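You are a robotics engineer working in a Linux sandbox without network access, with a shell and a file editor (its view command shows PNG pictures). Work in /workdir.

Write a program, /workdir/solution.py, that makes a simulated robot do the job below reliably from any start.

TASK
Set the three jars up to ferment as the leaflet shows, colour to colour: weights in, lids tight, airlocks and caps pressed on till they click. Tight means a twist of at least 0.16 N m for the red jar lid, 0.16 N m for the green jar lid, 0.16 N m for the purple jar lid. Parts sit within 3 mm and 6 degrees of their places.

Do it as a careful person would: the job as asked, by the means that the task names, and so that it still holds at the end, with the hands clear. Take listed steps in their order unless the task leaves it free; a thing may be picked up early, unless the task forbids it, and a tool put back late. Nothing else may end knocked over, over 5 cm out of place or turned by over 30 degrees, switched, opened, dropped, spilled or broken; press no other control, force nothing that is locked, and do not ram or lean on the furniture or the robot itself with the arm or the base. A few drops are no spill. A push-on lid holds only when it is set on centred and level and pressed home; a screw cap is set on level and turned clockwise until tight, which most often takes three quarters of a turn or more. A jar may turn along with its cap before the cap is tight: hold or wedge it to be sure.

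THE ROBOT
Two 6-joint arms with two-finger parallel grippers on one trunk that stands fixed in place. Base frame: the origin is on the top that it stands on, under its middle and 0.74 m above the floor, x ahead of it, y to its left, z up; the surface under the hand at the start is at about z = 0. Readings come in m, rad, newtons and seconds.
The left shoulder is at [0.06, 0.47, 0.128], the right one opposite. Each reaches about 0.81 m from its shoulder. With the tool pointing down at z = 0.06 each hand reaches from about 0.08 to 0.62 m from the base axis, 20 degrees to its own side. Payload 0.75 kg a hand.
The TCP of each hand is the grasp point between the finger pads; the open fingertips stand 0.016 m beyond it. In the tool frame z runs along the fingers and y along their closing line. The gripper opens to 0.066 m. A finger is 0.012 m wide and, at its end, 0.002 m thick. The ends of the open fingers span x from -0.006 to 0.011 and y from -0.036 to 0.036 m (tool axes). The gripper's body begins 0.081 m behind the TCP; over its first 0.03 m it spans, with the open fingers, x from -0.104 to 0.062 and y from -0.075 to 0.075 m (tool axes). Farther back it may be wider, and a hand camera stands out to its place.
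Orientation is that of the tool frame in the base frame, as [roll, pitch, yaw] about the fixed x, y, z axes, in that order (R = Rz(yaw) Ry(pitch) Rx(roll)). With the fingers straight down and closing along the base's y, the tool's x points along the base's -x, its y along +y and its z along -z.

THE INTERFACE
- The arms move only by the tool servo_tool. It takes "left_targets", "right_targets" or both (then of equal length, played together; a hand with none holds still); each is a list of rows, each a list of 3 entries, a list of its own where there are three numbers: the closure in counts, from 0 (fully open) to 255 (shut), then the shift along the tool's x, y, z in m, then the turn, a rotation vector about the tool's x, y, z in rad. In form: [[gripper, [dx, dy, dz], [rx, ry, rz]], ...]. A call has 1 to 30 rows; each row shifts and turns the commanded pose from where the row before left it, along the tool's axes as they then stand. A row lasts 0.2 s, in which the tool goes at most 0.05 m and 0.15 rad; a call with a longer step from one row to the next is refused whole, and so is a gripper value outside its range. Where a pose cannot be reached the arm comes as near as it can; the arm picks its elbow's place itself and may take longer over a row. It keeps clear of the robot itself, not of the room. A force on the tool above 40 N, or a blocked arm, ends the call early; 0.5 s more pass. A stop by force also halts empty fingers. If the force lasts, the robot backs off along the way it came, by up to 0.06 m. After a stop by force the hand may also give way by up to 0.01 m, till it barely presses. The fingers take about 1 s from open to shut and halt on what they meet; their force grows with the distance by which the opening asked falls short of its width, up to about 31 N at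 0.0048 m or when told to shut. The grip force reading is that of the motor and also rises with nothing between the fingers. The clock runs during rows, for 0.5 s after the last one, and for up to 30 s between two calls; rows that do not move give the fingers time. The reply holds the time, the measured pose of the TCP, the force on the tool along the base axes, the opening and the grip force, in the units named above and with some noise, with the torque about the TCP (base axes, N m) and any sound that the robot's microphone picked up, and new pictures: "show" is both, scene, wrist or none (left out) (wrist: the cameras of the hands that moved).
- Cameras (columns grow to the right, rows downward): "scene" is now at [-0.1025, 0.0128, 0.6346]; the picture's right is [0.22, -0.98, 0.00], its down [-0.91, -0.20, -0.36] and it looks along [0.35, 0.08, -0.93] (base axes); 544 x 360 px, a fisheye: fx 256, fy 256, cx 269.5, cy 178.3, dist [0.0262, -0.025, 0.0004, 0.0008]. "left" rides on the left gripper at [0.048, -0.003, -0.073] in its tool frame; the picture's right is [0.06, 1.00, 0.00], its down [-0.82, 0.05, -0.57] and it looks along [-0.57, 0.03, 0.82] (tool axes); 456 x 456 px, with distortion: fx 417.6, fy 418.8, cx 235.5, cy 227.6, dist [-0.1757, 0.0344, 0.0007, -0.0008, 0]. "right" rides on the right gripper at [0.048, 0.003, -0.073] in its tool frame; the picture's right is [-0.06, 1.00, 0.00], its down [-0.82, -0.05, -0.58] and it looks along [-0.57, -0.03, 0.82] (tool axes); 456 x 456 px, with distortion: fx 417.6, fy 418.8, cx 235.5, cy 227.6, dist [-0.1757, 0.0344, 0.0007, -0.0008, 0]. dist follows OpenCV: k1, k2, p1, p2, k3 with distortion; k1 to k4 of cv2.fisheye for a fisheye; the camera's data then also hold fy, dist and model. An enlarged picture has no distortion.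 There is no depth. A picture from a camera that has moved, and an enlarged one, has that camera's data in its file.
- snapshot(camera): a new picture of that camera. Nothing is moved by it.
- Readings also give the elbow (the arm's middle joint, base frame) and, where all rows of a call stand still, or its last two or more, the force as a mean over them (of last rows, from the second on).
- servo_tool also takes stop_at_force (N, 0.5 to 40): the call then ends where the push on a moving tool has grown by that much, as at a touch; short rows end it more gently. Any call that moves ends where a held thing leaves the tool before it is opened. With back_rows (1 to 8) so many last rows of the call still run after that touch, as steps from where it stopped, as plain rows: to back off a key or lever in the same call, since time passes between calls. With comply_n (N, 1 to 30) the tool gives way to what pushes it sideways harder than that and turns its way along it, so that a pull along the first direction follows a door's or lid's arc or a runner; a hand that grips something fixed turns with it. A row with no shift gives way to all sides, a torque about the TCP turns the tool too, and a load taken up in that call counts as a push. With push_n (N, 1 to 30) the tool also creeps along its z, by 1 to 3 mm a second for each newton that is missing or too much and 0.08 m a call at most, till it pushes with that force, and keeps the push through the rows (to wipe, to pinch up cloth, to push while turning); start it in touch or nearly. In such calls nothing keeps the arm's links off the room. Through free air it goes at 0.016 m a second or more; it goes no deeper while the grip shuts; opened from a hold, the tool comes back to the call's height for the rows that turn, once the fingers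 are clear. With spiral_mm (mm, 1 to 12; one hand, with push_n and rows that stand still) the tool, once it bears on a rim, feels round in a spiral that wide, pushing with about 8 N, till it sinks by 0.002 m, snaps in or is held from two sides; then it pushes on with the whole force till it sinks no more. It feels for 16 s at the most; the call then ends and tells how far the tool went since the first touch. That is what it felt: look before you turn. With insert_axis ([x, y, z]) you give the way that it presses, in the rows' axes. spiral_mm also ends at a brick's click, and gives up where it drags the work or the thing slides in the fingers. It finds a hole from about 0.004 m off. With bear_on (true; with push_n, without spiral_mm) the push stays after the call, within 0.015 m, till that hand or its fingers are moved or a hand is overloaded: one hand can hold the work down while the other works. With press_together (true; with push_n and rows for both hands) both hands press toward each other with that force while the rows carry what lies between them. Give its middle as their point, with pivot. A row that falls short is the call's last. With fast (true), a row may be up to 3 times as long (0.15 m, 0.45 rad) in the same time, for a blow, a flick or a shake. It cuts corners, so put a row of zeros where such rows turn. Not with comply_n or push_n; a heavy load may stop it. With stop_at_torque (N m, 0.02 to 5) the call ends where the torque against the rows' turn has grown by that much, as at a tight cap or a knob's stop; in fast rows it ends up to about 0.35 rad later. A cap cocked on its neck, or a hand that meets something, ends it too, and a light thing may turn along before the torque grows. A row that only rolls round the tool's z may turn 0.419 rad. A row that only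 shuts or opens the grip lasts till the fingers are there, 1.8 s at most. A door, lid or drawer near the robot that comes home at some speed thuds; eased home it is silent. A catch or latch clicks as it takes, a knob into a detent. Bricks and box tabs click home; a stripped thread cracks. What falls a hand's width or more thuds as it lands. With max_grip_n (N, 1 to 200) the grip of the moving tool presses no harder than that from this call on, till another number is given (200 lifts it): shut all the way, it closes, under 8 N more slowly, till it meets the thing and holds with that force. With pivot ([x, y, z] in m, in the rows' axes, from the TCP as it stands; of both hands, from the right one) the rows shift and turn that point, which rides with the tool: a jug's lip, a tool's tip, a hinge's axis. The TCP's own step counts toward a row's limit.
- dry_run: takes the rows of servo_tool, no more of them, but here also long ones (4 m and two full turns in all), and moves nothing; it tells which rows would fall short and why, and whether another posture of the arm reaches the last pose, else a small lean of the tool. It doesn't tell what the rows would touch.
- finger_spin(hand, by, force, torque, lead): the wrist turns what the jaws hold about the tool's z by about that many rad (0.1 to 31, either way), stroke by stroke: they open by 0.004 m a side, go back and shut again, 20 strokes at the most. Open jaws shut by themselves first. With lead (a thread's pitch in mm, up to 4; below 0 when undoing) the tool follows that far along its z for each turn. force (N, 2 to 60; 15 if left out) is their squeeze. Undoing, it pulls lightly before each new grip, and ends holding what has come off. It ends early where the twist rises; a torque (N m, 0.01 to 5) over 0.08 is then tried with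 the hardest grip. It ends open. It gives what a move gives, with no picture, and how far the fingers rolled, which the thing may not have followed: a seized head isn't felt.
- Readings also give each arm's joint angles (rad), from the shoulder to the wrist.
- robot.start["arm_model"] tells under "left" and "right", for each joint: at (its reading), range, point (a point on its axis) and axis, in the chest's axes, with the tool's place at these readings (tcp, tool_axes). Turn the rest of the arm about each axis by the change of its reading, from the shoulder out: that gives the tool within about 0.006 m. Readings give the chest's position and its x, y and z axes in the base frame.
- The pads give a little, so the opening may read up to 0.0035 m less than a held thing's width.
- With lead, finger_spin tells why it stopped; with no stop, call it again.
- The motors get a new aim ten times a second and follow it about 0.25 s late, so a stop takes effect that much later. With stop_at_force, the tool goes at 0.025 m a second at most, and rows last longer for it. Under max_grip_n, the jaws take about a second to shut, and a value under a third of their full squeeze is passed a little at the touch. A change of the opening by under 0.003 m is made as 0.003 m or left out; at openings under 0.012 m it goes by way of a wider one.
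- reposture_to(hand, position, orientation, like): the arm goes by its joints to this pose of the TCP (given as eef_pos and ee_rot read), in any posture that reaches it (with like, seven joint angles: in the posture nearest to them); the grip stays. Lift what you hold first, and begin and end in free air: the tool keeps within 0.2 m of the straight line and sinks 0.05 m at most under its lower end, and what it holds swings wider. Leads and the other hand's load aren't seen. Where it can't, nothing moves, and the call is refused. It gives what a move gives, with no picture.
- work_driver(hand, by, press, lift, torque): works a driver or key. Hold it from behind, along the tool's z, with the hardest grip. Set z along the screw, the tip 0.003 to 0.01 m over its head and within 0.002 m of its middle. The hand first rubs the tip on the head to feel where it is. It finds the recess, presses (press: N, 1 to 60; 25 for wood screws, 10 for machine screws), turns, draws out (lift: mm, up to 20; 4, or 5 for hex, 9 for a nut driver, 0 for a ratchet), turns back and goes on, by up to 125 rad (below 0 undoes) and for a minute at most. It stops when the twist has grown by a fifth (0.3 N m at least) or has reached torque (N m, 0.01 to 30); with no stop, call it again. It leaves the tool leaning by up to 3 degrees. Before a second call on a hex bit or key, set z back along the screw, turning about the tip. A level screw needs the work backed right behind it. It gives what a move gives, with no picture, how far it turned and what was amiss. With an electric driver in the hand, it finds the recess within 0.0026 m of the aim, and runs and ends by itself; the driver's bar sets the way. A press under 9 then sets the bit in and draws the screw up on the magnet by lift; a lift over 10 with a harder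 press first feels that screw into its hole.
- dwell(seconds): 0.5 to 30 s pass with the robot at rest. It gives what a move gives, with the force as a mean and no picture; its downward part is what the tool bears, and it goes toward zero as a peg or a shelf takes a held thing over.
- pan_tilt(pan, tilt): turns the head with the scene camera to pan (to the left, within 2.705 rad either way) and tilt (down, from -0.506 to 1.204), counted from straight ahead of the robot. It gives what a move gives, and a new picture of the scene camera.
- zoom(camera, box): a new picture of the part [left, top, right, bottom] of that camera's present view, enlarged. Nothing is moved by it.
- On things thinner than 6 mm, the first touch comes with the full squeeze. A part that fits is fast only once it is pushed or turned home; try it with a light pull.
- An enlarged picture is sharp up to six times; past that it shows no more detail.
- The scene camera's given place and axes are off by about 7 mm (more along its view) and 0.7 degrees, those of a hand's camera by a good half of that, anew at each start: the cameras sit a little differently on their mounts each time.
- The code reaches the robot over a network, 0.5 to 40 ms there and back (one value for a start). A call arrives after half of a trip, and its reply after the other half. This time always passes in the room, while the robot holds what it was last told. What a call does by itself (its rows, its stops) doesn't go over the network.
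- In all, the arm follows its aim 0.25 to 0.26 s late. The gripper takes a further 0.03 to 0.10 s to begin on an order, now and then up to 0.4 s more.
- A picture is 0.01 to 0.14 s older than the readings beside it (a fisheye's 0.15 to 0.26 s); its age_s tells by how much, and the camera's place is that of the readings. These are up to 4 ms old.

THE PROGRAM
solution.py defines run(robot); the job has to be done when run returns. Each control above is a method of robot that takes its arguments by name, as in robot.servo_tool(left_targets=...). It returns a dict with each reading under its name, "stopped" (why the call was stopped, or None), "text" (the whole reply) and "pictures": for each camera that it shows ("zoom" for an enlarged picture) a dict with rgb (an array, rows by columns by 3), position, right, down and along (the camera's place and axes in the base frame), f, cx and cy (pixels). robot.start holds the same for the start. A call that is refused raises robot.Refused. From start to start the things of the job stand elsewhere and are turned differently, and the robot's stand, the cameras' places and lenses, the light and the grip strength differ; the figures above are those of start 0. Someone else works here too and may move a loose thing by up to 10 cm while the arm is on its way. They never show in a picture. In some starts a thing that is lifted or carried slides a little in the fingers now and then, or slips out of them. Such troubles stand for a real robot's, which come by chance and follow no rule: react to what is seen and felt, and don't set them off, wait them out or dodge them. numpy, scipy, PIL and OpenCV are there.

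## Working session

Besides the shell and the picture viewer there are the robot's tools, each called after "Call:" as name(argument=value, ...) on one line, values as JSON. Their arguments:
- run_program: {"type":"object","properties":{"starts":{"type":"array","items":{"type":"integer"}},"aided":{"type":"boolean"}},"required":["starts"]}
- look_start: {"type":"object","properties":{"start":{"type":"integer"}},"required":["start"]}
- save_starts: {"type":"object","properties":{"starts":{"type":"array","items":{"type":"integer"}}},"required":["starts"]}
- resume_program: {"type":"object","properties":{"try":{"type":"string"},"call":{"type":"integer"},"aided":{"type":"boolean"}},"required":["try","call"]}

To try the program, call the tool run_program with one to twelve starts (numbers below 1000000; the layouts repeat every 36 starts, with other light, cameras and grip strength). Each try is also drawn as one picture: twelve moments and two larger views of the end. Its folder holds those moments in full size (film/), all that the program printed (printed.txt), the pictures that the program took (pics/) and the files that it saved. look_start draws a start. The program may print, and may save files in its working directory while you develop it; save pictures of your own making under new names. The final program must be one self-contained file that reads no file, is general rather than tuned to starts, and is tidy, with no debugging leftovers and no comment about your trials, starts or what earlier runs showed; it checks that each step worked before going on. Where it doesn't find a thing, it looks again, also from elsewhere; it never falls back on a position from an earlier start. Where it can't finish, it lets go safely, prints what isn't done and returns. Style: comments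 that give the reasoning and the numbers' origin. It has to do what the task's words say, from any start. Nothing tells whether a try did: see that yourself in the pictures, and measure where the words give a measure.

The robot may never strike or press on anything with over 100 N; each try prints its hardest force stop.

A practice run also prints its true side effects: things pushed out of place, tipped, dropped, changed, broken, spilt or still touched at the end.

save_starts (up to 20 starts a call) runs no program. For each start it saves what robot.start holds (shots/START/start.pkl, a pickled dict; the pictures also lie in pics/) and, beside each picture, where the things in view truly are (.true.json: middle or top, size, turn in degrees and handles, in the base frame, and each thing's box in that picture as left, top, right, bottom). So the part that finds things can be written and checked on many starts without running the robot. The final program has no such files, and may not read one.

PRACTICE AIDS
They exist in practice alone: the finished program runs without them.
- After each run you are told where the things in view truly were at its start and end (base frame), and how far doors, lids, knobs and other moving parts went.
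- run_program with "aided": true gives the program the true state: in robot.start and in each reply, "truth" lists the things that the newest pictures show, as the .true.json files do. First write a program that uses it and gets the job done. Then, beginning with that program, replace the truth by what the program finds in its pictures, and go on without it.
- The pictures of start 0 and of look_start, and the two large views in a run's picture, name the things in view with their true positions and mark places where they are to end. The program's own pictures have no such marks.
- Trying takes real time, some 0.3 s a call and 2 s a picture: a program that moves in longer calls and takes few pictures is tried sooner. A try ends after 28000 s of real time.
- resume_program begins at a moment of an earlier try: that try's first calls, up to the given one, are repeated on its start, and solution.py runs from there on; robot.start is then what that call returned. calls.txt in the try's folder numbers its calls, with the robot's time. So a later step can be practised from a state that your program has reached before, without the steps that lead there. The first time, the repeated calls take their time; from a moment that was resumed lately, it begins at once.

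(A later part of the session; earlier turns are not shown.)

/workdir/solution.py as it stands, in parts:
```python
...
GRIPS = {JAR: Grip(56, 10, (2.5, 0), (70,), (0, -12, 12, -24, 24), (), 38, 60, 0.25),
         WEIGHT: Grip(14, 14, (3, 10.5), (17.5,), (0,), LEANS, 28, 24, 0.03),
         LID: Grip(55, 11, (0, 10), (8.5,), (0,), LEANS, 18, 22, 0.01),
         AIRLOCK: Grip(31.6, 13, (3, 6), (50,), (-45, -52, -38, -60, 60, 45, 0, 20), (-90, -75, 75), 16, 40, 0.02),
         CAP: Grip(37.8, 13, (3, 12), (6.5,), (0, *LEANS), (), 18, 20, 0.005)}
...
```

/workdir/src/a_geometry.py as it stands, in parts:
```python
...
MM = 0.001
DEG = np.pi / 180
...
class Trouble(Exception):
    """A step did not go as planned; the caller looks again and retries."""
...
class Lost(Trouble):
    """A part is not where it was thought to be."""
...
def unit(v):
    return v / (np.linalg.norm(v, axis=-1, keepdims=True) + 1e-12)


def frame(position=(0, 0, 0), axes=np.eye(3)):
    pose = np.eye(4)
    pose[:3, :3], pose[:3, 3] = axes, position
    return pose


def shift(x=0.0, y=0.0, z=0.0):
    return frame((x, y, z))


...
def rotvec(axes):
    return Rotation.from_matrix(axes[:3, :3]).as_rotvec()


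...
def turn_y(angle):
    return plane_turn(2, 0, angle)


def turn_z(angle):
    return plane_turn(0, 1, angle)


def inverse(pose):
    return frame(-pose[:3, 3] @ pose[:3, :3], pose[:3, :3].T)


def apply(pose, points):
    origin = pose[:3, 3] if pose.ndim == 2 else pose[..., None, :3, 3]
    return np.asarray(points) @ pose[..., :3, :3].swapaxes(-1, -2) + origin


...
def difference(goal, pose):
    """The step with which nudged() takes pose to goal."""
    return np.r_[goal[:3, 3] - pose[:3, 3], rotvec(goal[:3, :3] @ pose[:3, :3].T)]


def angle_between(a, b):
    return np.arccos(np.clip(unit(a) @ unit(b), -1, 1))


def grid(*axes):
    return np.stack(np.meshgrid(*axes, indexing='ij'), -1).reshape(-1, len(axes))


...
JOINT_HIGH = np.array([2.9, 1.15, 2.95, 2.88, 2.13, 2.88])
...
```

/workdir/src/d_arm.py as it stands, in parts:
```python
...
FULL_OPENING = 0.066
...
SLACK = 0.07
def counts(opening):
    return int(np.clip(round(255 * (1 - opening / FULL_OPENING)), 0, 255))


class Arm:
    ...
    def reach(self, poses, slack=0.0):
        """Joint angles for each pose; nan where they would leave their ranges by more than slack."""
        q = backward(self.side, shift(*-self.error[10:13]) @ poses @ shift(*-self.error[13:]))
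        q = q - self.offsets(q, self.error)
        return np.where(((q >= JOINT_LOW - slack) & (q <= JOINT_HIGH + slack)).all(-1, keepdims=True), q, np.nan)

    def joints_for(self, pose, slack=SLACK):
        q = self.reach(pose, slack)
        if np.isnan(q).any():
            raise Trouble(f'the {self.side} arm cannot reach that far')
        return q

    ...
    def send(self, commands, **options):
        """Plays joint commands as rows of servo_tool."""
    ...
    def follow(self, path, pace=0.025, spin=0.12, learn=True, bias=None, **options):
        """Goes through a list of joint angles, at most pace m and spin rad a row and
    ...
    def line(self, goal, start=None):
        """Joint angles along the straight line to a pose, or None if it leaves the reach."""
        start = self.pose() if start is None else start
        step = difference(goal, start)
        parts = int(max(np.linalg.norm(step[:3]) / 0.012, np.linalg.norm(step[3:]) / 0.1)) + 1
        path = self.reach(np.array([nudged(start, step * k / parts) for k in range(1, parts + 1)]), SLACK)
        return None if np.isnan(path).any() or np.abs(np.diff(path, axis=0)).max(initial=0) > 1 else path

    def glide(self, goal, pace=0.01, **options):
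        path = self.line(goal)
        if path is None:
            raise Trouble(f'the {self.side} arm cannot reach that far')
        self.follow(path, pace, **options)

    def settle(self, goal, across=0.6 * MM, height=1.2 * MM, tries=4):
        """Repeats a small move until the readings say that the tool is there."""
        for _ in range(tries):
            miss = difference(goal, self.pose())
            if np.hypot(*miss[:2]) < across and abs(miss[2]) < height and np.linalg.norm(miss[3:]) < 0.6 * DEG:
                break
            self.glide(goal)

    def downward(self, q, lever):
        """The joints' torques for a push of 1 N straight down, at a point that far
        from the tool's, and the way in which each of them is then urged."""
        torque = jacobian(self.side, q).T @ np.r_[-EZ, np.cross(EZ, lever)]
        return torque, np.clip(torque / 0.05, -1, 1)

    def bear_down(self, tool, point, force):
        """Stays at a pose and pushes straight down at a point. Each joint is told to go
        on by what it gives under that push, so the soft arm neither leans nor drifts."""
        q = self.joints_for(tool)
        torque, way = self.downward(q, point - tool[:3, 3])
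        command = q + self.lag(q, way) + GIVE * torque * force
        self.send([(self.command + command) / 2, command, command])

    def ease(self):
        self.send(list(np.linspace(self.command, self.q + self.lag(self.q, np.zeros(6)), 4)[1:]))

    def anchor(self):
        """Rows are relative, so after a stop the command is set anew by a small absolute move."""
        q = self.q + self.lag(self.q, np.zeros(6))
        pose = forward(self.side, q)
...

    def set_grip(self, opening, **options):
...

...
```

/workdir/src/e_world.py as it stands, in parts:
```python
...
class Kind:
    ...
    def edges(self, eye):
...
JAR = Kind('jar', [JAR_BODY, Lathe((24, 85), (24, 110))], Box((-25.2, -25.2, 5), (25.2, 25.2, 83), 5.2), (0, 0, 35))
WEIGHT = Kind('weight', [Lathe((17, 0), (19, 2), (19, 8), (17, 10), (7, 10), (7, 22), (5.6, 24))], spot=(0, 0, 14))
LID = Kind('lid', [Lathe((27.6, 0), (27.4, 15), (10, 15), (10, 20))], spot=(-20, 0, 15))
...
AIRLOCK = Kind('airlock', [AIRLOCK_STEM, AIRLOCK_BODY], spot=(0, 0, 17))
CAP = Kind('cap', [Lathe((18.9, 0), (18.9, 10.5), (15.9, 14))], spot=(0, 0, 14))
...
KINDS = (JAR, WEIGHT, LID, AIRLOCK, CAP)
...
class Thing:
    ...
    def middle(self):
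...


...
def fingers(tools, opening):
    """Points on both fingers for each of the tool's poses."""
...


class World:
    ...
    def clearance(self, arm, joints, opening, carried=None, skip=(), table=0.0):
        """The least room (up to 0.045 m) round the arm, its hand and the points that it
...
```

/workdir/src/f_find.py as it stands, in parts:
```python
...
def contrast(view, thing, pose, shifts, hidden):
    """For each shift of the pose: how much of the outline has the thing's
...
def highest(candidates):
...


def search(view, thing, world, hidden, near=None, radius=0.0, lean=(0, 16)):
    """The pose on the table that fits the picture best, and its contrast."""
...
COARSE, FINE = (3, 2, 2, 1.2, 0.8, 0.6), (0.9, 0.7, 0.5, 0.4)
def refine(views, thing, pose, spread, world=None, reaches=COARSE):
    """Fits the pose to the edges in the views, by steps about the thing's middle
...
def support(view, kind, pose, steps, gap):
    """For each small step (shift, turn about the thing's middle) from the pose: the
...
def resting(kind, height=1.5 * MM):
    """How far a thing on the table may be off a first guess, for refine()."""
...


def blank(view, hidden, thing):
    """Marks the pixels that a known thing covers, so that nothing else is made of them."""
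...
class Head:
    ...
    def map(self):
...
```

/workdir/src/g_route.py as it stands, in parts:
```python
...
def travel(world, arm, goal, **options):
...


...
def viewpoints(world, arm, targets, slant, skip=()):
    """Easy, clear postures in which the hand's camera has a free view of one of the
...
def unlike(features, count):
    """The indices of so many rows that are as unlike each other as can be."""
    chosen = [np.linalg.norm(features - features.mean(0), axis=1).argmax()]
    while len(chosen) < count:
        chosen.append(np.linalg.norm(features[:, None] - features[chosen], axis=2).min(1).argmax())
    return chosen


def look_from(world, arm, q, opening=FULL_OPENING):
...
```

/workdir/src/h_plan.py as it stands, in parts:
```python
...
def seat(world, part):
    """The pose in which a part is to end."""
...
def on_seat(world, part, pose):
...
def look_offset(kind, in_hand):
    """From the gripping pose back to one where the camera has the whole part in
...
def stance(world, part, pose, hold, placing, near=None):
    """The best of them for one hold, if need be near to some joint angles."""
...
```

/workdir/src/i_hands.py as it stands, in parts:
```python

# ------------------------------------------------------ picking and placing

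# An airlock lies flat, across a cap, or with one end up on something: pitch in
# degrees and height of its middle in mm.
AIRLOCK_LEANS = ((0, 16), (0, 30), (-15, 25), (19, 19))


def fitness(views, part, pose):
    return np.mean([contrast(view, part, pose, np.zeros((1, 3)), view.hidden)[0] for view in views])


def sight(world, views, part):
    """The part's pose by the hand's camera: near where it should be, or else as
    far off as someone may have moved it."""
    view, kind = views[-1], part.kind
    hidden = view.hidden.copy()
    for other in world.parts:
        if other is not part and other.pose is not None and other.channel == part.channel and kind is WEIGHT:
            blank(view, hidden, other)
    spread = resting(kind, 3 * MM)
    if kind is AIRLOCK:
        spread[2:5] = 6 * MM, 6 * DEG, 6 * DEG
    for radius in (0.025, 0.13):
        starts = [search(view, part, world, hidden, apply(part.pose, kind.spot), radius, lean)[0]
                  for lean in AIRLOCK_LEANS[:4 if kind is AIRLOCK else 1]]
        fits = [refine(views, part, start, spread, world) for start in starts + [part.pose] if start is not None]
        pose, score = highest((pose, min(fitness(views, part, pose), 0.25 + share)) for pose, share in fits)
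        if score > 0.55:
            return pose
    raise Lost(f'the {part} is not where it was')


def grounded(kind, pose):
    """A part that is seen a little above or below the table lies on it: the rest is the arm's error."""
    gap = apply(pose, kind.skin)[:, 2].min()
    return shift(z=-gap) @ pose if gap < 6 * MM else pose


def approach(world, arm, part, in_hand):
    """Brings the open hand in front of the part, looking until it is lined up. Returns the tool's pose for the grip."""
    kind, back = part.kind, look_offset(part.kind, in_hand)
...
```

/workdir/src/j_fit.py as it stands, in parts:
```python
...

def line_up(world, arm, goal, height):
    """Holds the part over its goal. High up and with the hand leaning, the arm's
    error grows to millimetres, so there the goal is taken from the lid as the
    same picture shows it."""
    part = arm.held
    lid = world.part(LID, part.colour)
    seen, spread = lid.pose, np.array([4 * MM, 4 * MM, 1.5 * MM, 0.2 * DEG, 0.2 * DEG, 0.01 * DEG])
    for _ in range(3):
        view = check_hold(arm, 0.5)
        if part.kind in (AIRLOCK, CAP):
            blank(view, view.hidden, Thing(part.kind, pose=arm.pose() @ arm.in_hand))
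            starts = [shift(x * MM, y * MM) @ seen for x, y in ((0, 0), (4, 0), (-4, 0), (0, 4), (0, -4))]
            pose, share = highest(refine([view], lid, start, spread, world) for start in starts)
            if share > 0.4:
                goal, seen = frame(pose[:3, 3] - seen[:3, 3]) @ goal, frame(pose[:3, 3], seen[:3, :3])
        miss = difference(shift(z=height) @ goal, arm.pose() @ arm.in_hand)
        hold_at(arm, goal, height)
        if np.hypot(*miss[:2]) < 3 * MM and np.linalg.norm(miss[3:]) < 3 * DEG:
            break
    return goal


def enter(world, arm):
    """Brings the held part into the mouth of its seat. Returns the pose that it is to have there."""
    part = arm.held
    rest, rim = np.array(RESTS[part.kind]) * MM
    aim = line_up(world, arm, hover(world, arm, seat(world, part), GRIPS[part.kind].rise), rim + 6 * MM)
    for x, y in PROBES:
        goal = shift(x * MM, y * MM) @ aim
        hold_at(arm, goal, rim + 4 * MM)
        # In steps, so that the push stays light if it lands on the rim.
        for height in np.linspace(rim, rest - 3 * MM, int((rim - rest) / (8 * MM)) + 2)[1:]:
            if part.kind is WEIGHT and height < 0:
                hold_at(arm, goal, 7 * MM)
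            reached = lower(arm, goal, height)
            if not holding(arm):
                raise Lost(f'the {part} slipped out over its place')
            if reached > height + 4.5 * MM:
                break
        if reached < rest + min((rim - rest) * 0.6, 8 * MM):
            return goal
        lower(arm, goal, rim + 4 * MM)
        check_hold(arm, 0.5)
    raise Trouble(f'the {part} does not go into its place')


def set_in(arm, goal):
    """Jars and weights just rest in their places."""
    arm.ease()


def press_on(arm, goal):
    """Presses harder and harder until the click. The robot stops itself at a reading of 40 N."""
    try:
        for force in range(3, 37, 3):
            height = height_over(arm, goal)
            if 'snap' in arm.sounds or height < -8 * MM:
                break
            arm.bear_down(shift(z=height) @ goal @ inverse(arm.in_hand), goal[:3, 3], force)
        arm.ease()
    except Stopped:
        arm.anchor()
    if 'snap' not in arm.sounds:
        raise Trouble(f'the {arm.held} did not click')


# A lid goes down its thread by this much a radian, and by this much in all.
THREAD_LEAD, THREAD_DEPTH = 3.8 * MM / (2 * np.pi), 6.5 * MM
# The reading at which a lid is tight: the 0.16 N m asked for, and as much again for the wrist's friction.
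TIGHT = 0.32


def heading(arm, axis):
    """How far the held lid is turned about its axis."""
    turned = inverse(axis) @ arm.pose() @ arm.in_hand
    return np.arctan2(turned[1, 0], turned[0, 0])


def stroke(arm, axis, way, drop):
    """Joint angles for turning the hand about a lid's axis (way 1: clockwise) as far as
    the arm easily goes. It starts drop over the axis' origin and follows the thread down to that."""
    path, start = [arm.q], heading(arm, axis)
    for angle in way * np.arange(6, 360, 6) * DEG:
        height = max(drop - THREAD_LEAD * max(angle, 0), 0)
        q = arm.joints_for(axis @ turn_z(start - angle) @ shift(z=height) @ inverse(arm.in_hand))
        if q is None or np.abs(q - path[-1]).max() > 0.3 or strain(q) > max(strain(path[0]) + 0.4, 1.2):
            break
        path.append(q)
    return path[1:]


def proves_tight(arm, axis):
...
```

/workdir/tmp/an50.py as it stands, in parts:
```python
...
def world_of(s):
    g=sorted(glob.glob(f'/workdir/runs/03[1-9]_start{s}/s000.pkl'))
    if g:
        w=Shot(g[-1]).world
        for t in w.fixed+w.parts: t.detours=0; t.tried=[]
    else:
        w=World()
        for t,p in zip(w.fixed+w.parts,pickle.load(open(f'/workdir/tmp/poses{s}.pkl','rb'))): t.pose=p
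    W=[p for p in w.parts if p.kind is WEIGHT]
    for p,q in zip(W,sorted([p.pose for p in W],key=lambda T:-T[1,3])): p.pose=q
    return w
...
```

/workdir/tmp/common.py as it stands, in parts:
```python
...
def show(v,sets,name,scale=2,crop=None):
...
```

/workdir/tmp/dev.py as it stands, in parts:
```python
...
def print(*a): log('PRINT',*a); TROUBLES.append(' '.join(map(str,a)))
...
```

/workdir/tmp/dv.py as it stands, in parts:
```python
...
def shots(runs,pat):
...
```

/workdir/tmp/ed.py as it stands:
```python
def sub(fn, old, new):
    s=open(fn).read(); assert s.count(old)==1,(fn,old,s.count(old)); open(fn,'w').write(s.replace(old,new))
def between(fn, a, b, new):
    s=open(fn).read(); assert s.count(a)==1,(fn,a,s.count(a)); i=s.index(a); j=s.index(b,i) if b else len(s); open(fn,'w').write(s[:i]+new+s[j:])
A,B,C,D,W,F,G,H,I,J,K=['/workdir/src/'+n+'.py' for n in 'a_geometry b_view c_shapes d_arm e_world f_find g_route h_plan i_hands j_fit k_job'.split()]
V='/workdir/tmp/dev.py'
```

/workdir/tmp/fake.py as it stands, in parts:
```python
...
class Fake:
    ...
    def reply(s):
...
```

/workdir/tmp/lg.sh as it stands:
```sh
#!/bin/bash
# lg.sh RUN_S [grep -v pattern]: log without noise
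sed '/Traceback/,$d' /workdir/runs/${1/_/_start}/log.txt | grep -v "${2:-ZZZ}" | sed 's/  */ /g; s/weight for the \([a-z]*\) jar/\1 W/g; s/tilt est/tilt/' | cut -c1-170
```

```bash
cd /workdir && sed -i 's/W=\[p for p in w.parts if p.kind is WEIGHT\]/W=[p for p in w.parts if p.kind is WEIGHT and p.pose is not None]/' tmp/an50.py && python tmp/an50.py 13 15 16 17 2; cat tmp/an43.py; tmp/lg.sh 031_13 | grep -m3 -A3 survey | cut -c1-200 | head
```

```text
13 R0.34,0.10 9s rL:2.3r0/66>0.24,-0.04 gL:2.3r0/66>0.24,-0.04 gA:3.7r90/41>0.24,0.00
15 R0.30,0.06 15s rL:1.8r0/66>0.16,-0.02 gL:2.0r0/66>0.16,-0.02 pL:2.5l12/66>0.16,-0.02 rC:2.0r0/51>0.16,-0.02(5s)
16 R0.29,0.07 10s rL:2.4r12/66>0.14,0.00 gA:2.9r-60/45
17 R0.29,0.06 9s rL:1.9r0/66>0.16,-0.02 rA:6.6r-75/26>0.16,0.02 pA:2.2r-90/45>0.48,-0.20 rC:2.7r48/51
2 R0.34,-0.10 9s gW:1.6l0/28>0.10,0.06 pW:2.0l24/28>0.24,0.00 rL:2.6r0/66 gA:4.7r-90/41>0.32,-0.42 pA:4.7r90/26>0.50,-0.40
# in-hand fits: from the logged prior and from perturbed ones
exec(open('/workdir/tmp/dv.py').read())
rng=np.random.default_rng(0); N=int(sys.argv[3]) if len(sys.argv)>3 else 3; bad=tot=0; prev=None
for s in shots(sys.argv[1],sys.argv[2]):
    v=s.view; out=v.pose; v.pose=v.mount; part=s.arm.held; mid=shift(*part.kind.middle)
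    first=not(prev and prev[0].split('/')[0]==s.name.split('/')[0] and int(prev[0].split('/')[1])+1==int(s.name.split('/')[1]))
    before=s.before if first else prev[1]
    pose,sc=find_in_hand(v,part,before,1.0 if first else 0.5); prev=(s.name,pose)
    w=s.arm.pose(v.q)@pose; m=apply(w,part.kind.middle); t=true_of(part,m,v.truth); d=difference(pose@mid,before@mid)
    res=[]
    for k in range(N):
        st=np.array([rng.uniform(-6,6)*MM,0,rng.uniform(-6,6)*MM,0,rng.uniform(-8,8)*DEG,0])
        p2,s2=find_in_hand(v,part,nudged(pose@mid,st)@inverse(mid),0.5); e=difference(p2@mid,pose@mid)
        ok=np.linalg.norm(e[:3])<1.5*MM and angle_between(p2[:3,2],pose[:3,2])<2*DEG; tot+=1; bad+=not ok
        if not ok: res.append(f'{np.linalg.norm(e[:3])/MM:.0f}mm/{angle_between(p2[:3,2],pose[:3,2])/DEG:.0f}/{s2:.2f}')
    with np.printoptions(precision=1): print(s.name[4:],'%3.0f'%(angle_between(pose[:3,2],-EZ)/DEG*np.sign(pose[0,2])),'%.2f'%sc,'chg %.1f %.1f'%(np.linalg.norm(d[:3])/MM,np.linalg.norm(d[3:])/DEG),t and (np.array(t['centre'])-m)/MM,'%.0f/%s'%(angle_between(w[:3,2],EZ)/DEG,t and t['tilt']),*res)
print('bad',bad,'of',tot)
[13 10] survey 10.7s 15 of 16 s0 
 BAD purple W (0.00) no pose true [448. 369.3 12. ]
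[38 78] calibrated left [2. 3. 5. 2. 2. 3. 4. 2. 2. 3. 1. 2.] err [ 0.1 0.6 -0.1 0.7 1.4 1.6 -0. -0.1 -0.5 -0. ] [-5.5 -0.1 0.5 -1.4 -0.4 0.8] mount [ 2.3 -4.9 -6.2]
[65 147] calibrated right [2. 4. 4. 3. 5. 3. 6. 4. 2. 1. 2. 8.] err [-0.2 -0.5 -0.4 0.6 2.6 -4. 0. 0.1 0.2 0.1] [ 1. -2.7 -1.2 -1.2 0.1 2.4] mount [ 3.7 -2.3 -5.8]
--
[74 156] survey 0.6s 15 of 16 s1 
 BAD red W (0.00) no pose true [448. 369.3 12. ]
[74 156] pick purple jar left lean 12 cpu 26
[76 164] sight purple jar chg [ 0.9 0.8 -0.8] at [460.4 231.8 54.2] true-est [-0.2 -1.5 0.8] tilt 0 true 0 s2
--
```

```bash
cd /workdir && python - <<'E'
exec(open('/workdir/tmp/ed.py').read())
open(I,'w').write('''

# ------------------------------------------------------ picking and placing

# An airlock lies flat, across a cap, or with one end up on something: pitch in
# degrees and height of its middle in mm.
AIRLOCK_LEANS = ((0, 16), (0, 30), (-15, 25), (19, 19))


def fitness(views, part, pose):
    return np.mean([contrast(view, part, pose, np.zeros((1, 3)), view.hidden)[0] for view in views])


def see_on_table(world, views, part):
    """The part's pose by the hand's camera: near where it should be, or else as
    far off as someone may have moved it. None if it does not show."""
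    view, kind = views[-1], part.kind
    hidden = view.hidden.copy()
    for other in world.parts:
        if other is not part and other.pose is not None and other.kind is kind is WEIGHT:
            blank(view, hidden, other)
    spread = resting(kind, 3 * MM)
    if kind is AIRLOCK:
        spread[2:5] = 6 * MM, 6 * DEG, 6 * DEG
    for radius in (0.025, 0.13):
        starts = [search(view, part, world, hidden, apply(part.pose, kind.spot), radius, lean)[0]
                  for lean in AIRLOCK_LEANS[:4 if kind is AIRLOCK else 1]]
        fits = [refine(views, part, start, spread, world) for start in starts + [part.pose] if start is not None]
        pose, score = highest((pose, min(fitness(views, part, pose), 0.25 + share)) for pose, share in fits)
        if score > 0.55:
            return pose
    return None


def see_on_seat(world, view, part):
    """The pose of a part that should be in its seat, and the share of its outline that shows there."""
    spread = np.array([2 * MM, 2 * MM, 1.5 * MM, 1.5 * DEG, 1.5 * DEG, 1 * DEG])
    if part.kind is WEIGHT:
        # Glass seen through glass has no colour of its own, only edges.
        steps = np.pad(grid(*[np.arange(-5, 5.1, 0.5) * MM] * 2), ((0, 0), (0, 4)))
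        start = frame(steps[support(view, WEIGHT, part.pose, steps, 2).argmax(), :3]) @ part.pose
        return refine([view], part, start, spread, reaches=FINE)
    starts = [shift(x * MM, y * MM) @ part.pose for x, y in ((0, 0), (3, 0), (-3, 0), (0, 3), (0, -3))]
    return highest(refine([view], part, start, spread, world) for start in starts)


def grounded(kind, pose):
    """A part that is seen a little above or below the table lies on it: the rest is the arm's error."""
    gap = apply(pose, kind.skin)[:, 2].min()
    return shift(z=-gap) @ pose if gap < 6 * MM else pose


def sight(world, views, part):
    """Updates the place of a part, and of what lies close round it, from the hand's
    pictures. Returns its pose as seen, the one by which this arm will meet it."""
    if on_seat(world, part, part.pose):
        seen, share = see_on_seat(world, views[-1], part)
        seen = part.pose if share > 0.4 else None
    else:
        seen = see_on_table(world, views, part)
    if seen is None:
        part.home, part.pose = part.pose, None
        raise Lost(f'the {part} is not where it was')
    part.pose = grounded(part.kind, seen)
    for other in [world.block, *world.parts]:
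        if (other is not part and other.pose is not None and other.kind is not AIRLOCK and abs(other.pose[2, 3]) < 3 * MM
                and np.linalg.norm(other.middle - part.middle) < other.kind.extent + 0.07):
            pose, share = refine(views, other, other.pose, resting(other.kind, 2 * MM), world, (6, 4, *COARSE))
            if share > 0.6:
                other.pose = grounded(other.kind, pose)
    return seen


def approach(world, part, hold):
    """Brings the open hand in front of the part, looking until it is lined up. Returns the tool's pose for the grip."""
    arm, back = hold.arm, look_offset(part.kind, hold.in_hand)
    tool = stance(world, part, part.pose, hold, False)
    for _ in range(3):
        # An airlock may lean, and its height shows only from two sides.
        asides = [arm.reach(tool @ back @ shift(0, y, -0.018)) for y in (0.035, -0.035) if part.kind is AIRLOCK]
        asides = [q for q in asides if not np.isnan(q).any() and world.clearance(arm, [q], FULL_OPENING)[0] > 0.008]
        seen = sight(world, [look_from(world, arm, q) for q in asides[:1] + [arm.joints_for(tool @ back)]], part)
        tool = stance(world, part, part.pose, hold, False, arm.q)
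        miss = difference(tool @ back, arm.pose())
        if np.linalg.norm(miss[:3]) < 0.02 and np.linalg.norm(miss[3:]) < 22 * DEG:
            return seen @ inverse(part.pose) @ tool
    raise Trouble(f'the {part} seems to be somewhere else at each look')


def holding(arm):
    return arm.held is not None and abs(arm.opening - arm.hold.width) < 5 * MM


def find_in_hand(view, part, before, doubt):
    """The fingers leave a part free only to slide and to swing in their plane. The less
    the doubt, the more it takes to believe that it has. The view is in the tool's frame."""
    kind, pad = part.kind, shift(3 * MM, 0, 8 * MM)
    sight = unit((apply(before, kind.middle) - view.eye) * [1, 0, 1])
    aside, along = grid(np.arange(-13, 13.1, 0.65), np.arange(-10, 10.1, 2)).T * MM
    steps = np.pad(np.outer(aside, np.cross(EY, sight)) + np.outer(along, sight), ((0, 0), (0, 3)))
    swung = pad @ turn_y(np.arange(-30, 31, 2) * DEG) @ inverse(pad)

    def doubted(slide, swing):
        return 0.018 / doubt * np.log1p(np.hypot(slide / (2 * MM), swing / (4 * DEG)))
    scores = np.array([support(view, kind, swing @ before, steps, 2.5)
                       - doubted(np.hypot(aside, along), abs(rotvec(swing)[1])) for swing in swung])
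    starts = [before]
    for _ in range(6):
        i, k = np.unravel_index(scores.argmax(), scores.shape)
        starts.append(frame(steps[k, :3]) @ swung[i] @ before)
        scores[max(i - 1, 0):i + 2, np.linalg.norm(steps - steps[k], axis=1) < 2.2 * MM] = -1
    spread = np.array([1 * MM, 0.4 * MM, 1.2 * MM, 0.5 * DEG, 1.5 * DEG, 0.7 * DEG])
    fits = [refine([view], part, start, spread, reaches=FINE)[0] for start in starts]
    moves = [np.linalg.norm(difference(pose @ inverse(before) @ pad, pad).reshape(2, 3), axis=1) for pose in fits]
    return highest((pose, support(view, kind, pose, np.zeros((1, 6)), 1)[0] - doubted(*move)) for pose, move in zip(fits, moves))


def check_hold(arm, doubt=1.0):
    """Makes sure that the part is still held, and sees how. Returns the picture."""
    view = arm.view()
    if not holding(arm):
        raise Lost(f'the {arm.held} is not in the fingers')
    outside, view.pose = view.pose, view.mount
    (arm.in_hand, view.score), view.pose = find_in_hand(view, arm.held, arm.in_hand, doubt), outside
    return view


def grasp(world, part, hold):
    """Closes the fingers on the part where it lies. Returns the tool's pose."""
    part.tried.append(hold)
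    arm, tool = hold.arm, approach(world, part, hold)
    arm.grip = counts(hold.opening)
    short = tool @ shift(z=-GRIPS[part.kind].back)
    arm.glide(short)
    arm.settle(short, 1 * MM, 2 * MM)
    arm.glide(tool, 0.006)
    arm.settle(tool, 0.8 * MM, 1 * MM, 2)
    reached = inverse(arm.pose()) @ tool @ hold.in_hand
    if np.linalg.norm((reached - hold.in_hand)[:3, 3]) > 6 * MM:
        raise Trouble(f'a finger met something on the way to the {part}')
    arm.set_grip(0)
    # The fingers centre the part and square it.
    arm.held, arm.hold, arm.in_hand = part, hold, frame(reached[:3, 3] * [1, 0, 1], hold.in_hand[:3, :3])
    part.home, part.pose = part.pose, None
    if not holding(arm):
        let_go(arm, None)
        raise Lost(f'the fingers missed the {part}')
    return tool


def pick(world, part, hold):
    arm, tool = hold.arm, grasp(world, part, hold)
    arm.load = GRIPS[part.kind].mass
    arm.glide(shift(z=LIFT) @ tool, 0.006)
    check_hold(arm)


def withdraw(arm, distance):
    """Draws back along the fingers, as far as the arm can."""
    start = arm.pose()
    for back in np.array([1, 0.8, 0.6, 0.3]) * distance:
        path = arm.line(start @ shift(z=-back))
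        if path is not None:
            return arm.follow(path, 0.008)


def let_go(arm, pose, opening=None):
    part = arm.held
    arm.set_grip(opening or arm.hold.opening)
    part.pose, arm.held, arm.load = pose, None, 0.0
    withdraw(arm, 1.2 * GRIPS[part.kind].back)


def hover(world, arm, goal, rise):
    """Carries the part to that far over its goal. Returns the part's pose at the goal, turned
    as it is held, and a picture. If the part has slid on the way, the hand is set anew."""
    part = arm.held
    for _ in range(3):
        before = arm.in_hand
        tool = stance(world, part, goal, arm.hold._replace(in_hand=before), True)
        travel(world, arm, arm.joints_for(shift(z=rise) @ tool), pace=0.018 if part.kind is JAR else 0.025)
        check_hold(arm, 0.7)
        if np.linalg.norm(rotvec(inverse(before) @ arm.in_hand)) < 5 * DEG:
            break
    return tool @ before


def height_over(arm, goal):
    return (arm.pose() @ arm.in_hand)[2, 3] - goal[2, 3]


def hold_at(arm, goal, height):
    arm.settle(shift(z=height) @ goal @ inverse(arm.in_hand))


def lower(arm, goal, height, pace=0.003):
    """Moves the held part to that height over its goal, if nothing is in the way. Returns the height reached."""
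    arm.glide(shift(z=height) @ goal @ inverse(arm.in_hand), pace, learn=False)
    return height_over(arm, goal)


def put_down(world, arm, pose):
    goal = hover(world, arm, pose, 0.018)
    hold_at(arm, goal, 0.010)
    if lower(arm, goal, -2 * MM) > 6 * MM:
        raise Trouble(f'something lies where the {arm.held} was to be put down')
    let_go(arm, goal)
''')
E
cat > tmp/an51.py <<'E'
# confirm: positives and negatives
exec(open('/workdir/tmp/dv.py').read())
R={}
for s in shots(sys.argv[1],'confirm'):
    w=s.world; p=w.parts[s.part]; t0=time.time()
    pose,sh=see_on_seat(w,s.view,p); d=difference(pose@shift(*p.kind.middle),p.pose@shift(*p.kind.middle))
    R.setdefault(p.kind.name+'+',[]).append('%.2f/%.0f/%.0f/%.0f'%(sh,np.hypot(*d[:2])/MM,d[2]/MM,np.hypot(*d[3:5])/DEG))
    if p.kind is not CAP:
        p.done=True; n=w.part(KINDS[KINDS.index(p.kind)+1],p.colour); n.pose=seat(w,n)
        R.setdefault(n.kind.name+'-',[]).append('%.2f'%see_on_seat(w,s.view,n)[1])
for k in sorted(R): print(k,*sorted(R[k]))
E
python tmp/an51.py 031 > tmp/o1.txt 2>&1 & sed -i 's/1.0 if first else 0.5/1.0 if first else 0.7/; s/rng.uniform(-8,8)\*DEG/rng.uniform(-20,20)*DEG/; s/inverse(mid),0.5/inverse(mid),0.7/' tmp/an43.py; time python tmp/an43.py "031_17 031_13 031_9" 'hold.*airlock' 1; wait; cat tmp/o1.txt
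```

```text
17/62  52 0.56 chg 0.7 0.2 [-2.   0.5 -1.9] 90/90
17/63  52 0.58 chg 1.1 0.3 [-1.3 -0.5 -0.3] 0/1
17/73  88 0.61 chg 1.4 2.2 [-1.1 -0.3 -1.7] 89/90
17/74  89 0.73 chg 0.8 1.0 [ 1.6 -0.1 -1.6] 88/89
17/77  52 0.55 chg 2.5 0.7 [ 0.6  0.8 -1.5] 89/90
17/78  53 0.54 chg 1.2 0.4 [-0.8 -0.5  0.3] 1/1
17/79  52 0.57 chg 1.1 0.3 [-1.  -0.5 -1.1] 7/8
17/80  52 0.56 chg 0.4 0.1 [-2.1 -0.7 -0.6] 10/11
13/71  45 0.62 chg 1.6 0.4 [ 0.8  0.4 -0.5] 89/89
13/72  45 0.56 chg 1.2 0.9 [ 0.3 -0.1  0.8] 6/6
13/76  51 0.61 chg 2.0 1.0 [ 2.4 -2.4 -0.6] 89/90
13/77  51 0.66 chg 0.7 0.2 [-1.4 -1.1  0.1] 1/2
9/51  90 0.67 chg 0.9 0.4 [ 2.2 -0.1  0. ] 90/90
9/52  90 0.72 chg 1.6 0.1 [ 2.  -0.1 -0.6] 91/91
9/61  90 0.71 chg 1.1 0.4 [ 1.2 -0.3 -1. ] 90/90
9/62  90 0.72 chg 0.5 0.1 [1.2 0.2 0. ] 90/90
9/65  52 0.65 chg 0.7 1.0 [ 0.9  0.7 -0.6] 90/90
9/66  52 0.57 chg 0.9 0.3 [-0.   0.9 -1. ] 1/1
9/67  55 0.61 chg 0.5 3.4 [-0.1  0.4 -0.9] 4/5
9/75  90 0.68 chg 1.1 0.2 [1.9 1.4 0. ] 89/90
9/76  90 0.73 chg 0.4 0.2 [ 1.3  0.6 -0.7] 90/90
9/79  52 0.65 chg 1.1 0.4 [2.3 0.7 0.3] 89/90
9/80  52 0.56 chg 1.4 1.0 [-0.7  0.8 -0.9] 1/1
bad 0 of 23
airlock+ 0.67/0/2/0 0.67/2/-0/1 0.68/1/2/0 0.69/2/1/1 0.69/2/1/1 0.70/2/1/1 0.77/1/0/0 0.78/0/2/0 0.78/2/1/1 0.82/3/1/1 0.83/3/1/0 0.84/3/2/0 0.85/1/2/0 0.85/3/2/1 0.88/1/-0/0
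airlock- 0.00 0.00 0.00 0.00 0.00 0.00 0.00 0.00 0.00 0.00 0.00 0.00 0.00 0.00 0.00 0.00 0.00 0.00 0.11 0.12 0.14 0.19 0.27
cap+ 0.68/0/0/1 0.85/1/-1/0 0.88/1/0/1 0.88/1/1/1 0.88/2/1/1 0.88/3/-0/1 0.90/1/-1/0 0.94/0/1/1 0.96/0/1/1 0.98/1/1/1 0.98/1/1/1 0.98/2/0/1 0.98/2/1/1 0.98/2/1/1 1.00/1/1/1
cap- 0.00 0.00 0.00 0.00 0.00 0.00 0.00 0.00 0.26 0.30 0.33 0.36 0.40 0.44 0.53
jar+ 0.53/3/-0/1 0.58/0/-1/0 0.58/0/1/1 0.63/1/1/1 0.63/1/2/1 0.66/3/5/2 0.68/1/1/4 0.68/2/0/1 0.70/1/0/1 0.74/1/0/1 0.74/1/0/1 0.74/3/1/1 0.74/4/4/1 0.79/1/1/1 0.80/3/6/0 0.81/1/0/0 0.81/1/1/1 0.82/1/2/1 0.84/3/-2/0 0.86/1/1/1 0.86/1/2/0 0.86/4/2/1 0.91/1/1/1
lid+ 0.75/1/0/1 0.79/1/0/1 0.79/1/1/0 0.79/1/1/1 0.81/0/1/0 0.81/1/1/0 0.81/1/2/1 0.83/1/2/1 0.83/2/1/1 0.85/1/1/1 0.85/1/1/1 0.87/0/1/0 0.87/1/1/0 0.87/1/2/1 0.87/2/0/1 0.88/0/1/1 0.88/1/1/0 0.88/1/2/1 0.92/1/1/1 0.94/1/0/0 0.94/1/1/0 0.96/0/1/0 0.96/1/2/0
lid- 0.37 0.40 0.40 0.42 0.42 0.42 0.43 0.46 0.46 0.48 0.50 0.50 0.50 0.50 0.50 0.52 0.52 0.53 0.53 0.54 0.54 0.62 0.63
weight+ 0.45/1/-2/0 0.52/1/-2/1 0.57/0/-2/0 0.59/1/-1/1 0.59/2/-3/0 0.61/0/-2/1 0.61/1/-1/0 0.61/1/-2/0 0.62/1/-2/0 0.64/0/-2/0 0.64/0/-3/1 0.64/1/-3/0 0.64/2/-2/1 0.70/0/-4/1 0.70/1/-2/0 0.70/1/-2/1 0.73/0/-1/0 0.73/1/-2/1 0.77/1/-1/0 0.80/1/-3/1 0.80/1/-3/1 0.82/0/-2/1 0.82/0/-2/1
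weight- 0.25 0.28 0.30 0.32 0.32 0.33 0.34 0.34 0.34 0.34 0.35 0.39 0.39 0.40 0.41 0.43 0.45 0.48 0.48 0.50 0.52 0.59 0.68
real	0m21.117s
user	0m20.749s
sys	0m0.147s
```

```bash
cd /workdir && cat > tmp/an51.py <<'E'
# confirm: positives and negatives
exec(open('/workdir/tmp/dv.py').read())
R={}
def m(w,v,p):
    pose,sh=see_on_seat(w,v,p)
    return '%.2f/%.2f'%((support(v,p.kind,pose,np.zeros((1,6)),1)[0] if p.kind is WEIGHT else fitness([v],p,pose)),sh)
for s in shots(sys.argv[1],'confirm'):
    w=s.world; p=w.parts[s.part]; t0=time.time()
    R.setdefault(p.kind.name+'+',[]).append(m(w,s.view,p))
    if p.kind is not CAP:
        p.done=True; n=w.part(KINDS[KINDS.index(p.kind)+1],p.colour); n.pose=seat(w,n)
        R.setdefault(n.kind.name+'-',[]).append(m(w,s.view,n))
for k in sorted(R): print(k,*(sorted(R[k])[:8] if '+' in k else sorted(R[k])[-8:]))
E
python tmp/an51.py 031
```

```text
airlock+ 0.39/0.67 0.46/0.68 0.50/0.78 0.52/0.77 0.52/0.82 0.55/0.67 0.62/0.70 0.62/0.84
airlock- -0.11/0.00 -0.11/0.00 -0.14/0.27 0.09/0.00 0.12/0.00 0.12/0.00 0.14/0.00 0.17/0.00
cap+ 0.42/0.85 0.86/0.96 0.87/0.88 0.88/0.88 0.99/0.68 1.00/0.88 1.00/0.88 1.00/0.90
cap- 0.00/0.00 0.01/0.00 0.02/0.00 0.02/0.44 0.03/0.00 0.03/0.26 0.03/0.40 0.17/0.36
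jar+ 0.19/0.80 0.22/0.53 0.34/0.74 0.36/0.81 0.40/0.68 0.41/0.74 0.48/0.66 0.52/0.79
lid+ 0.82/0.88 0.84/0.87 0.85/0.79 0.86/0.81 0.87/0.96 0.91/0.92 0.92/0.88 0.95/0.94
lid- 0.29/0.53 0.31/0.52 0.33/0.62 0.39/0.46 0.39/0.48 0.39/0.50 0.45/0.40 0.46/0.54
weight+ 0.61/0.52 0.68/0.61 0.69/0.82 0.70/0.61 0.70/0.64 0.70/0.64 0.70/0.64 0.70/0.70
weight- 0.47/0.39 0.47/0.45 0.48/0.39 0.48/0.43 0.49/0.41 0.49/0.48 0.50/0.35 0.50/0.59
```

```bash
cd /workdir && python - <<'E'
exec(open('/workdir/tmp/ed.py').read())
between(I,'def see_on_seat(','def grounded(','''def see_on_seat(world, view, part):
    """The pose of a part that should be in its seat. None if it does not show."""
    spread = np.array([2 * MM, 2 * MM, 1.5 * MM, 1.5 * DEG, 1.5 * DEG, 1 * DEG])
    if part.kind is WEIGHT:
        # Glass seen through glass has no colour of its own, only edges.
        steps = np.pad(grid(*[np.arange(-5, 5.1, 0.5) * MM] * 2), ((0, 0), (0, 4)))
        start = frame(steps[support(view, WEIGHT, part.pose, steps, 2).argmax(), :3]) @ part.pose
        pose = refine([view], part, start, spread, reaches=FINE)[0]
        score = support(view, WEIGHT, pose, np.zeros((1, 6)), 1)[0]
    else:
        starts = [shift(x * MM, y * MM) @ part.pose for x, y in ((0, 0), (3, 0), (-3, 0), (0, 3), (0, -3))]
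        pose, share = highest(refine([view], part, start, spread, world) for start in starts)
        score = (share + fitness([view], part, pose)) / 2
    return pose if score > SEATED[part.kind] else None


''')
sub(I,'''(19, 19))
''','''(19, 19))
# Scores that lie between those of a seat with its part and of an empty one.
SEATED = {JAR: 0.3, WEIGHT: 0.55, LID: 0.62, AIRLOCK: 0.33, CAP: 0.42}
''')
sub(I,'''        seen, share = see_on_seat(world, views[-1], part)
        seen = part.pose if share > 0.4 else None
''','''        seen = see_on_seat(world, views[-1], part)
''')
sub(I,'''        part.home, part.pose = part.pose, None
        raise Lost(f'the {part} is not where it was')
''','''        forget(part)
        raise Lost(f'the {part} is not where it was')
''')
sub(I,'''    part.home, part.pose = part.pose, None
    if not holding''','''    forget(part)
    if not holding''')
sub(I,'def sight(world, views, part):','''def forget(part):
    """Takes a part off the map. The place that it had on the table is kept in mind."""
    if part.pose is not None and part.middle[2] < 0.06:
        part.home = part.pose
    part.pose = None


def sight(world, views, part):''')
sub(I,'''    as it is held, and a picture. If the part has slid on the way, the hand is set anew."""''','''    as it is held. If the part has swung on the way, the hand is set anew."""''')

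between(J,'def line_up(world, arm, goal, height):','def enter(','''def line_up(world, arm, goal, height):
    """Holds the part over its goal. High up and with the hand leaning, the arm's
    error grows to millimetres, so there the goal is taken from the lid as the
    same picture shows it."""
    part = arm.held
    lid = world.part(LID, part.colour)
    seen, spread = lid.pose, np.array([4 * MM, 4 * MM, 1.5 * MM, 0.2 * DEG, 0.2 * DEG, 0.01 * DEG])
    for _ in range(3):
        hold_at(arm, goal, height)
        view = check_hold(arm, 0.5)
        if part.kind in (AIRLOCK, CAP):
            blank(view, view.hidden, Thing(part.kind, pose=arm.pose() @ arm.in_hand))
            starts = [shift(x * MM, y * MM) @ seen for x, y in ((0, 0), (4, 0), (-4, 0), (0, 4), (0, -4))]
            pose, share = highest(refine([view], lid, start, spread, world) for start in starts)
            if share > 0.4:
                goal, seen = frame(pose[:3, 3] - seen[:3, 3]) @ goal, frame(pose[:3, 3], seen[:3, :3])
        miss = difference(shift(z=height) @ goal, arm.pose() @ arm.in_hand)
        if np.hypot(*miss[:2]) < 3 * MM and np.linalg.norm(miss[3:]) < 3 * DEG:
            break
    return goal


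''')
between(J,'def set_in(arm, goal):',None,'''def press_on(arm, goal):
    """Presses harder and harder until the click. The robot stops itself at a reading of 40 N."""
    try:
        for force in range(3, 37, 3):
            height = height_over(arm, goal)
            if 'snap' in arm.sounds or height < -8 * MM or not holding(arm):
                break
            arm.bear_down(shift(z=height) @ goal @ inverse(arm.in_hand), goal[:3, 3], force)
        arm.ease()
    except Stopped:
        arm.anchor()
    if 'snap' not in arm.sounds:
        raise Trouble(f'the {arm.held} did not click')


# A lid goes down its thread by this much a radian, and by this much in all.
THREAD_LEAD, THREAD_DEPTH = 3.8 * MM / (2 * np.pi), 6.5 * MM
# The reading at which a lid is tight: the 0.16 N m asked for, and as much again for the wrist's friction.
TIGHT = 0.32


def heading(arm, axis):
    """How far the held lid is turned about its axis."""
    turned = inverse(axis) @ arm.pose() @ arm.in_hand
    return np.arctan2(turned[1, 0], turned[0, 0])


def stroke(arm, axis, way):
    """Joint angles for turning the hand about its lid's axis (way 1: clockwise, down the thread)
    as far as the arm easily goes. The axis' origin is that of the lid when it is home."""
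    angles = way * np.arange(0, 360, 6) * DEG
    tools = axis @ turn_z(heading(arm, axis) - angles) @ inverse(arm.in_hand)
    tools[:, 2, 3] += np.clip(THREAD_DEPTH - THREAD_LEAD * (arm.held.turned + np.maximum(angles, 0)), 0, THREAD_DEPTH)
    path = arm.reach(tools, SLACK)
    easy = (np.abs(np.diff(path, axis=0)).max(1) < 0.3) & (np.abs(path[1:, 5]) < JOINT_HIGH[5] - 0.1)
    return path[1:1 + np.argmin(np.r_[easy, False])]


def twist(arm, axis, path):
    """Turns the held lid, bearing lightly on it. Returns whether it came to a stop."""
    lid, before = arm.held, heading(arm, axis)
    way = np.sign(path[-1, 5] - arm.q[5])
    try:
        arm.follow(path, 0.01, 0.06, bias=np.r_[0.7 * arm.downward(arm.q, np.zeros(3))[1][:5], way], stop_at_torque=0.2)
        return False
    except Stopped:
        arm.anchor()
        return True
    finally:
        lid.turned += way * ((0.1 + way * (before - heading(arm, axis))) % (2 * np.pi) - 0.1)


def proves_tight(arm, axis):
    """Leans on the lid in small steps. One that is not tight just follows."""
    tool = inverse(axis) @ arm.pose(arm.command)
    for angle in np.arange(1, 13) * 0.014:
        q = arm.joints_for(axis @ turn_z(-angle) @ tool, 2 * SLACK)
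        arm.send([q, q, q])
        if arm.reply[arm.side + '_wrist_torque'][2] > TIGHT:
            arm.ease()
            return True
    return False


def grip_anew(arm, axis):
    """Opens the fingers, turns them back round the lid and closes them again."""
    path = stroke(arm, axis, -1)
    if len(path) < 6:
        raise Trouble(f'the hand has no room to turn the {arm.held}')
    arm.set_grip(FULL_OPENING)
    arm.follow(path, bias=np.zeros(6))
    arm.settle(arm.pose(path[-1]), 1 * MM, 1 * MM)
    arm.set_grip(0)


def screw_on(arm, goal):
    """Turns the lid stroke by stroke, with a new grip in between, until it is tight."""
    lid = arm.held
    # The hand errs on the low side, where the lid's skirt gives it room.
    axis = goal @ shift(z=height_over(arm, goal) - max(THREAD_DEPTH - THREAD_LEAD * lid.turned, 0) - 1.5 * MM)
    for _ in range(16):
        path = stroke(arm, axis, 1)
        if len(path) < 3:
            grip_anew(arm, axis)
        elif twist(arm, axis, path) and holding(arm) and proves_tight(arm, axis):
            if lid.turned > np.pi:
                return
            # It binds too soon, so it sits askew: turned back, it drops level.
            back = stroke(arm, axis, -1)[:int(lid.turned / (6 * DEG)) + 8]
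            if len(back):
                twist(arm, axis, back)
            lid.turned = 0.0
        if not holding(arm):
            raise Lost(f'the fingers slipped off the {lid}')
        if lid.turned > 7 * np.pi:
            lid.turned = 0.0
            break
    raise Trouble(f'the {lid} does not catch its thread')


def is_home(world, view, part):
    """A single view tells the height less well than the place."""
    seen = see_on_seat(world, view, part)
    if seen is None:
        return False
    miss = apply(seen, part.kind.middle) - part.middle
    return np.hypot(*miss[:2]) < 6 * MM and abs(miss[2]) < 8 * MM and angle_between(seen[:3, 2], EZ) < 6 * DEG


def confirm(world, arm, part, tool):
    """Looks at a part that the hand has just left in its seat; in doubt, from two more sides."""
    path = arm.line(tool @ look_offset(part.kind, arm.in_hand))
    if path is not None and world.clearance(arm, path, FULL_OPENING, skip=[part]).min() > 3 * MM:
        arm.grip = 0
        arm.follow(path, 0.01)
    if is_home(world, arm.view(), part):
        return
    own = [p for p in world.parts if p.colour == part.colour and on_seat(world, p, p.pose)]
    joints, sights = viewpoints(world, arm, [part.middle], (20 if part.kind is WEIGHT else 50) * DEG, [world.rack, *own])
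    if not any(is_home(world, look_from(world, arm, q), part) for q in joints[unlike(sights, 2)]):
        forget(part)
        raise Lost(f'the {part} does not show in its place')


def put_on(world, arm, goal):
    """Makes fast the held part, which has entered its seat, and leaves it there."""
    part = arm.held
    if part.kind is LID:
        screw_on(arm, goal)
    elif part.kind in (AIRLOCK, CAP):
        press_on(arm, goal)
    else:
        arm.ease()
    tool = arm.pose()
    # In a jar's neck there is little room to open the fingers.
    let_go(arm, seat(world, part), 19 * MM if part.kind is WEIGHT else None)
    part.fast = True
    confirm(world, arm, part, tool)
    part.done = True
''')
sub(G,'''    chosen = [np.linalg.norm(features - features.mean(0), axis=1).argmax()]
    while len(chosen) < count:
''','''    chosen = [np.linalg.norm(features - features.mean(0), axis=1).argmax()] if len(features) else []
    while len(chosen) < min(count, len(features)):
''')
E
```

```text
(no output)
```

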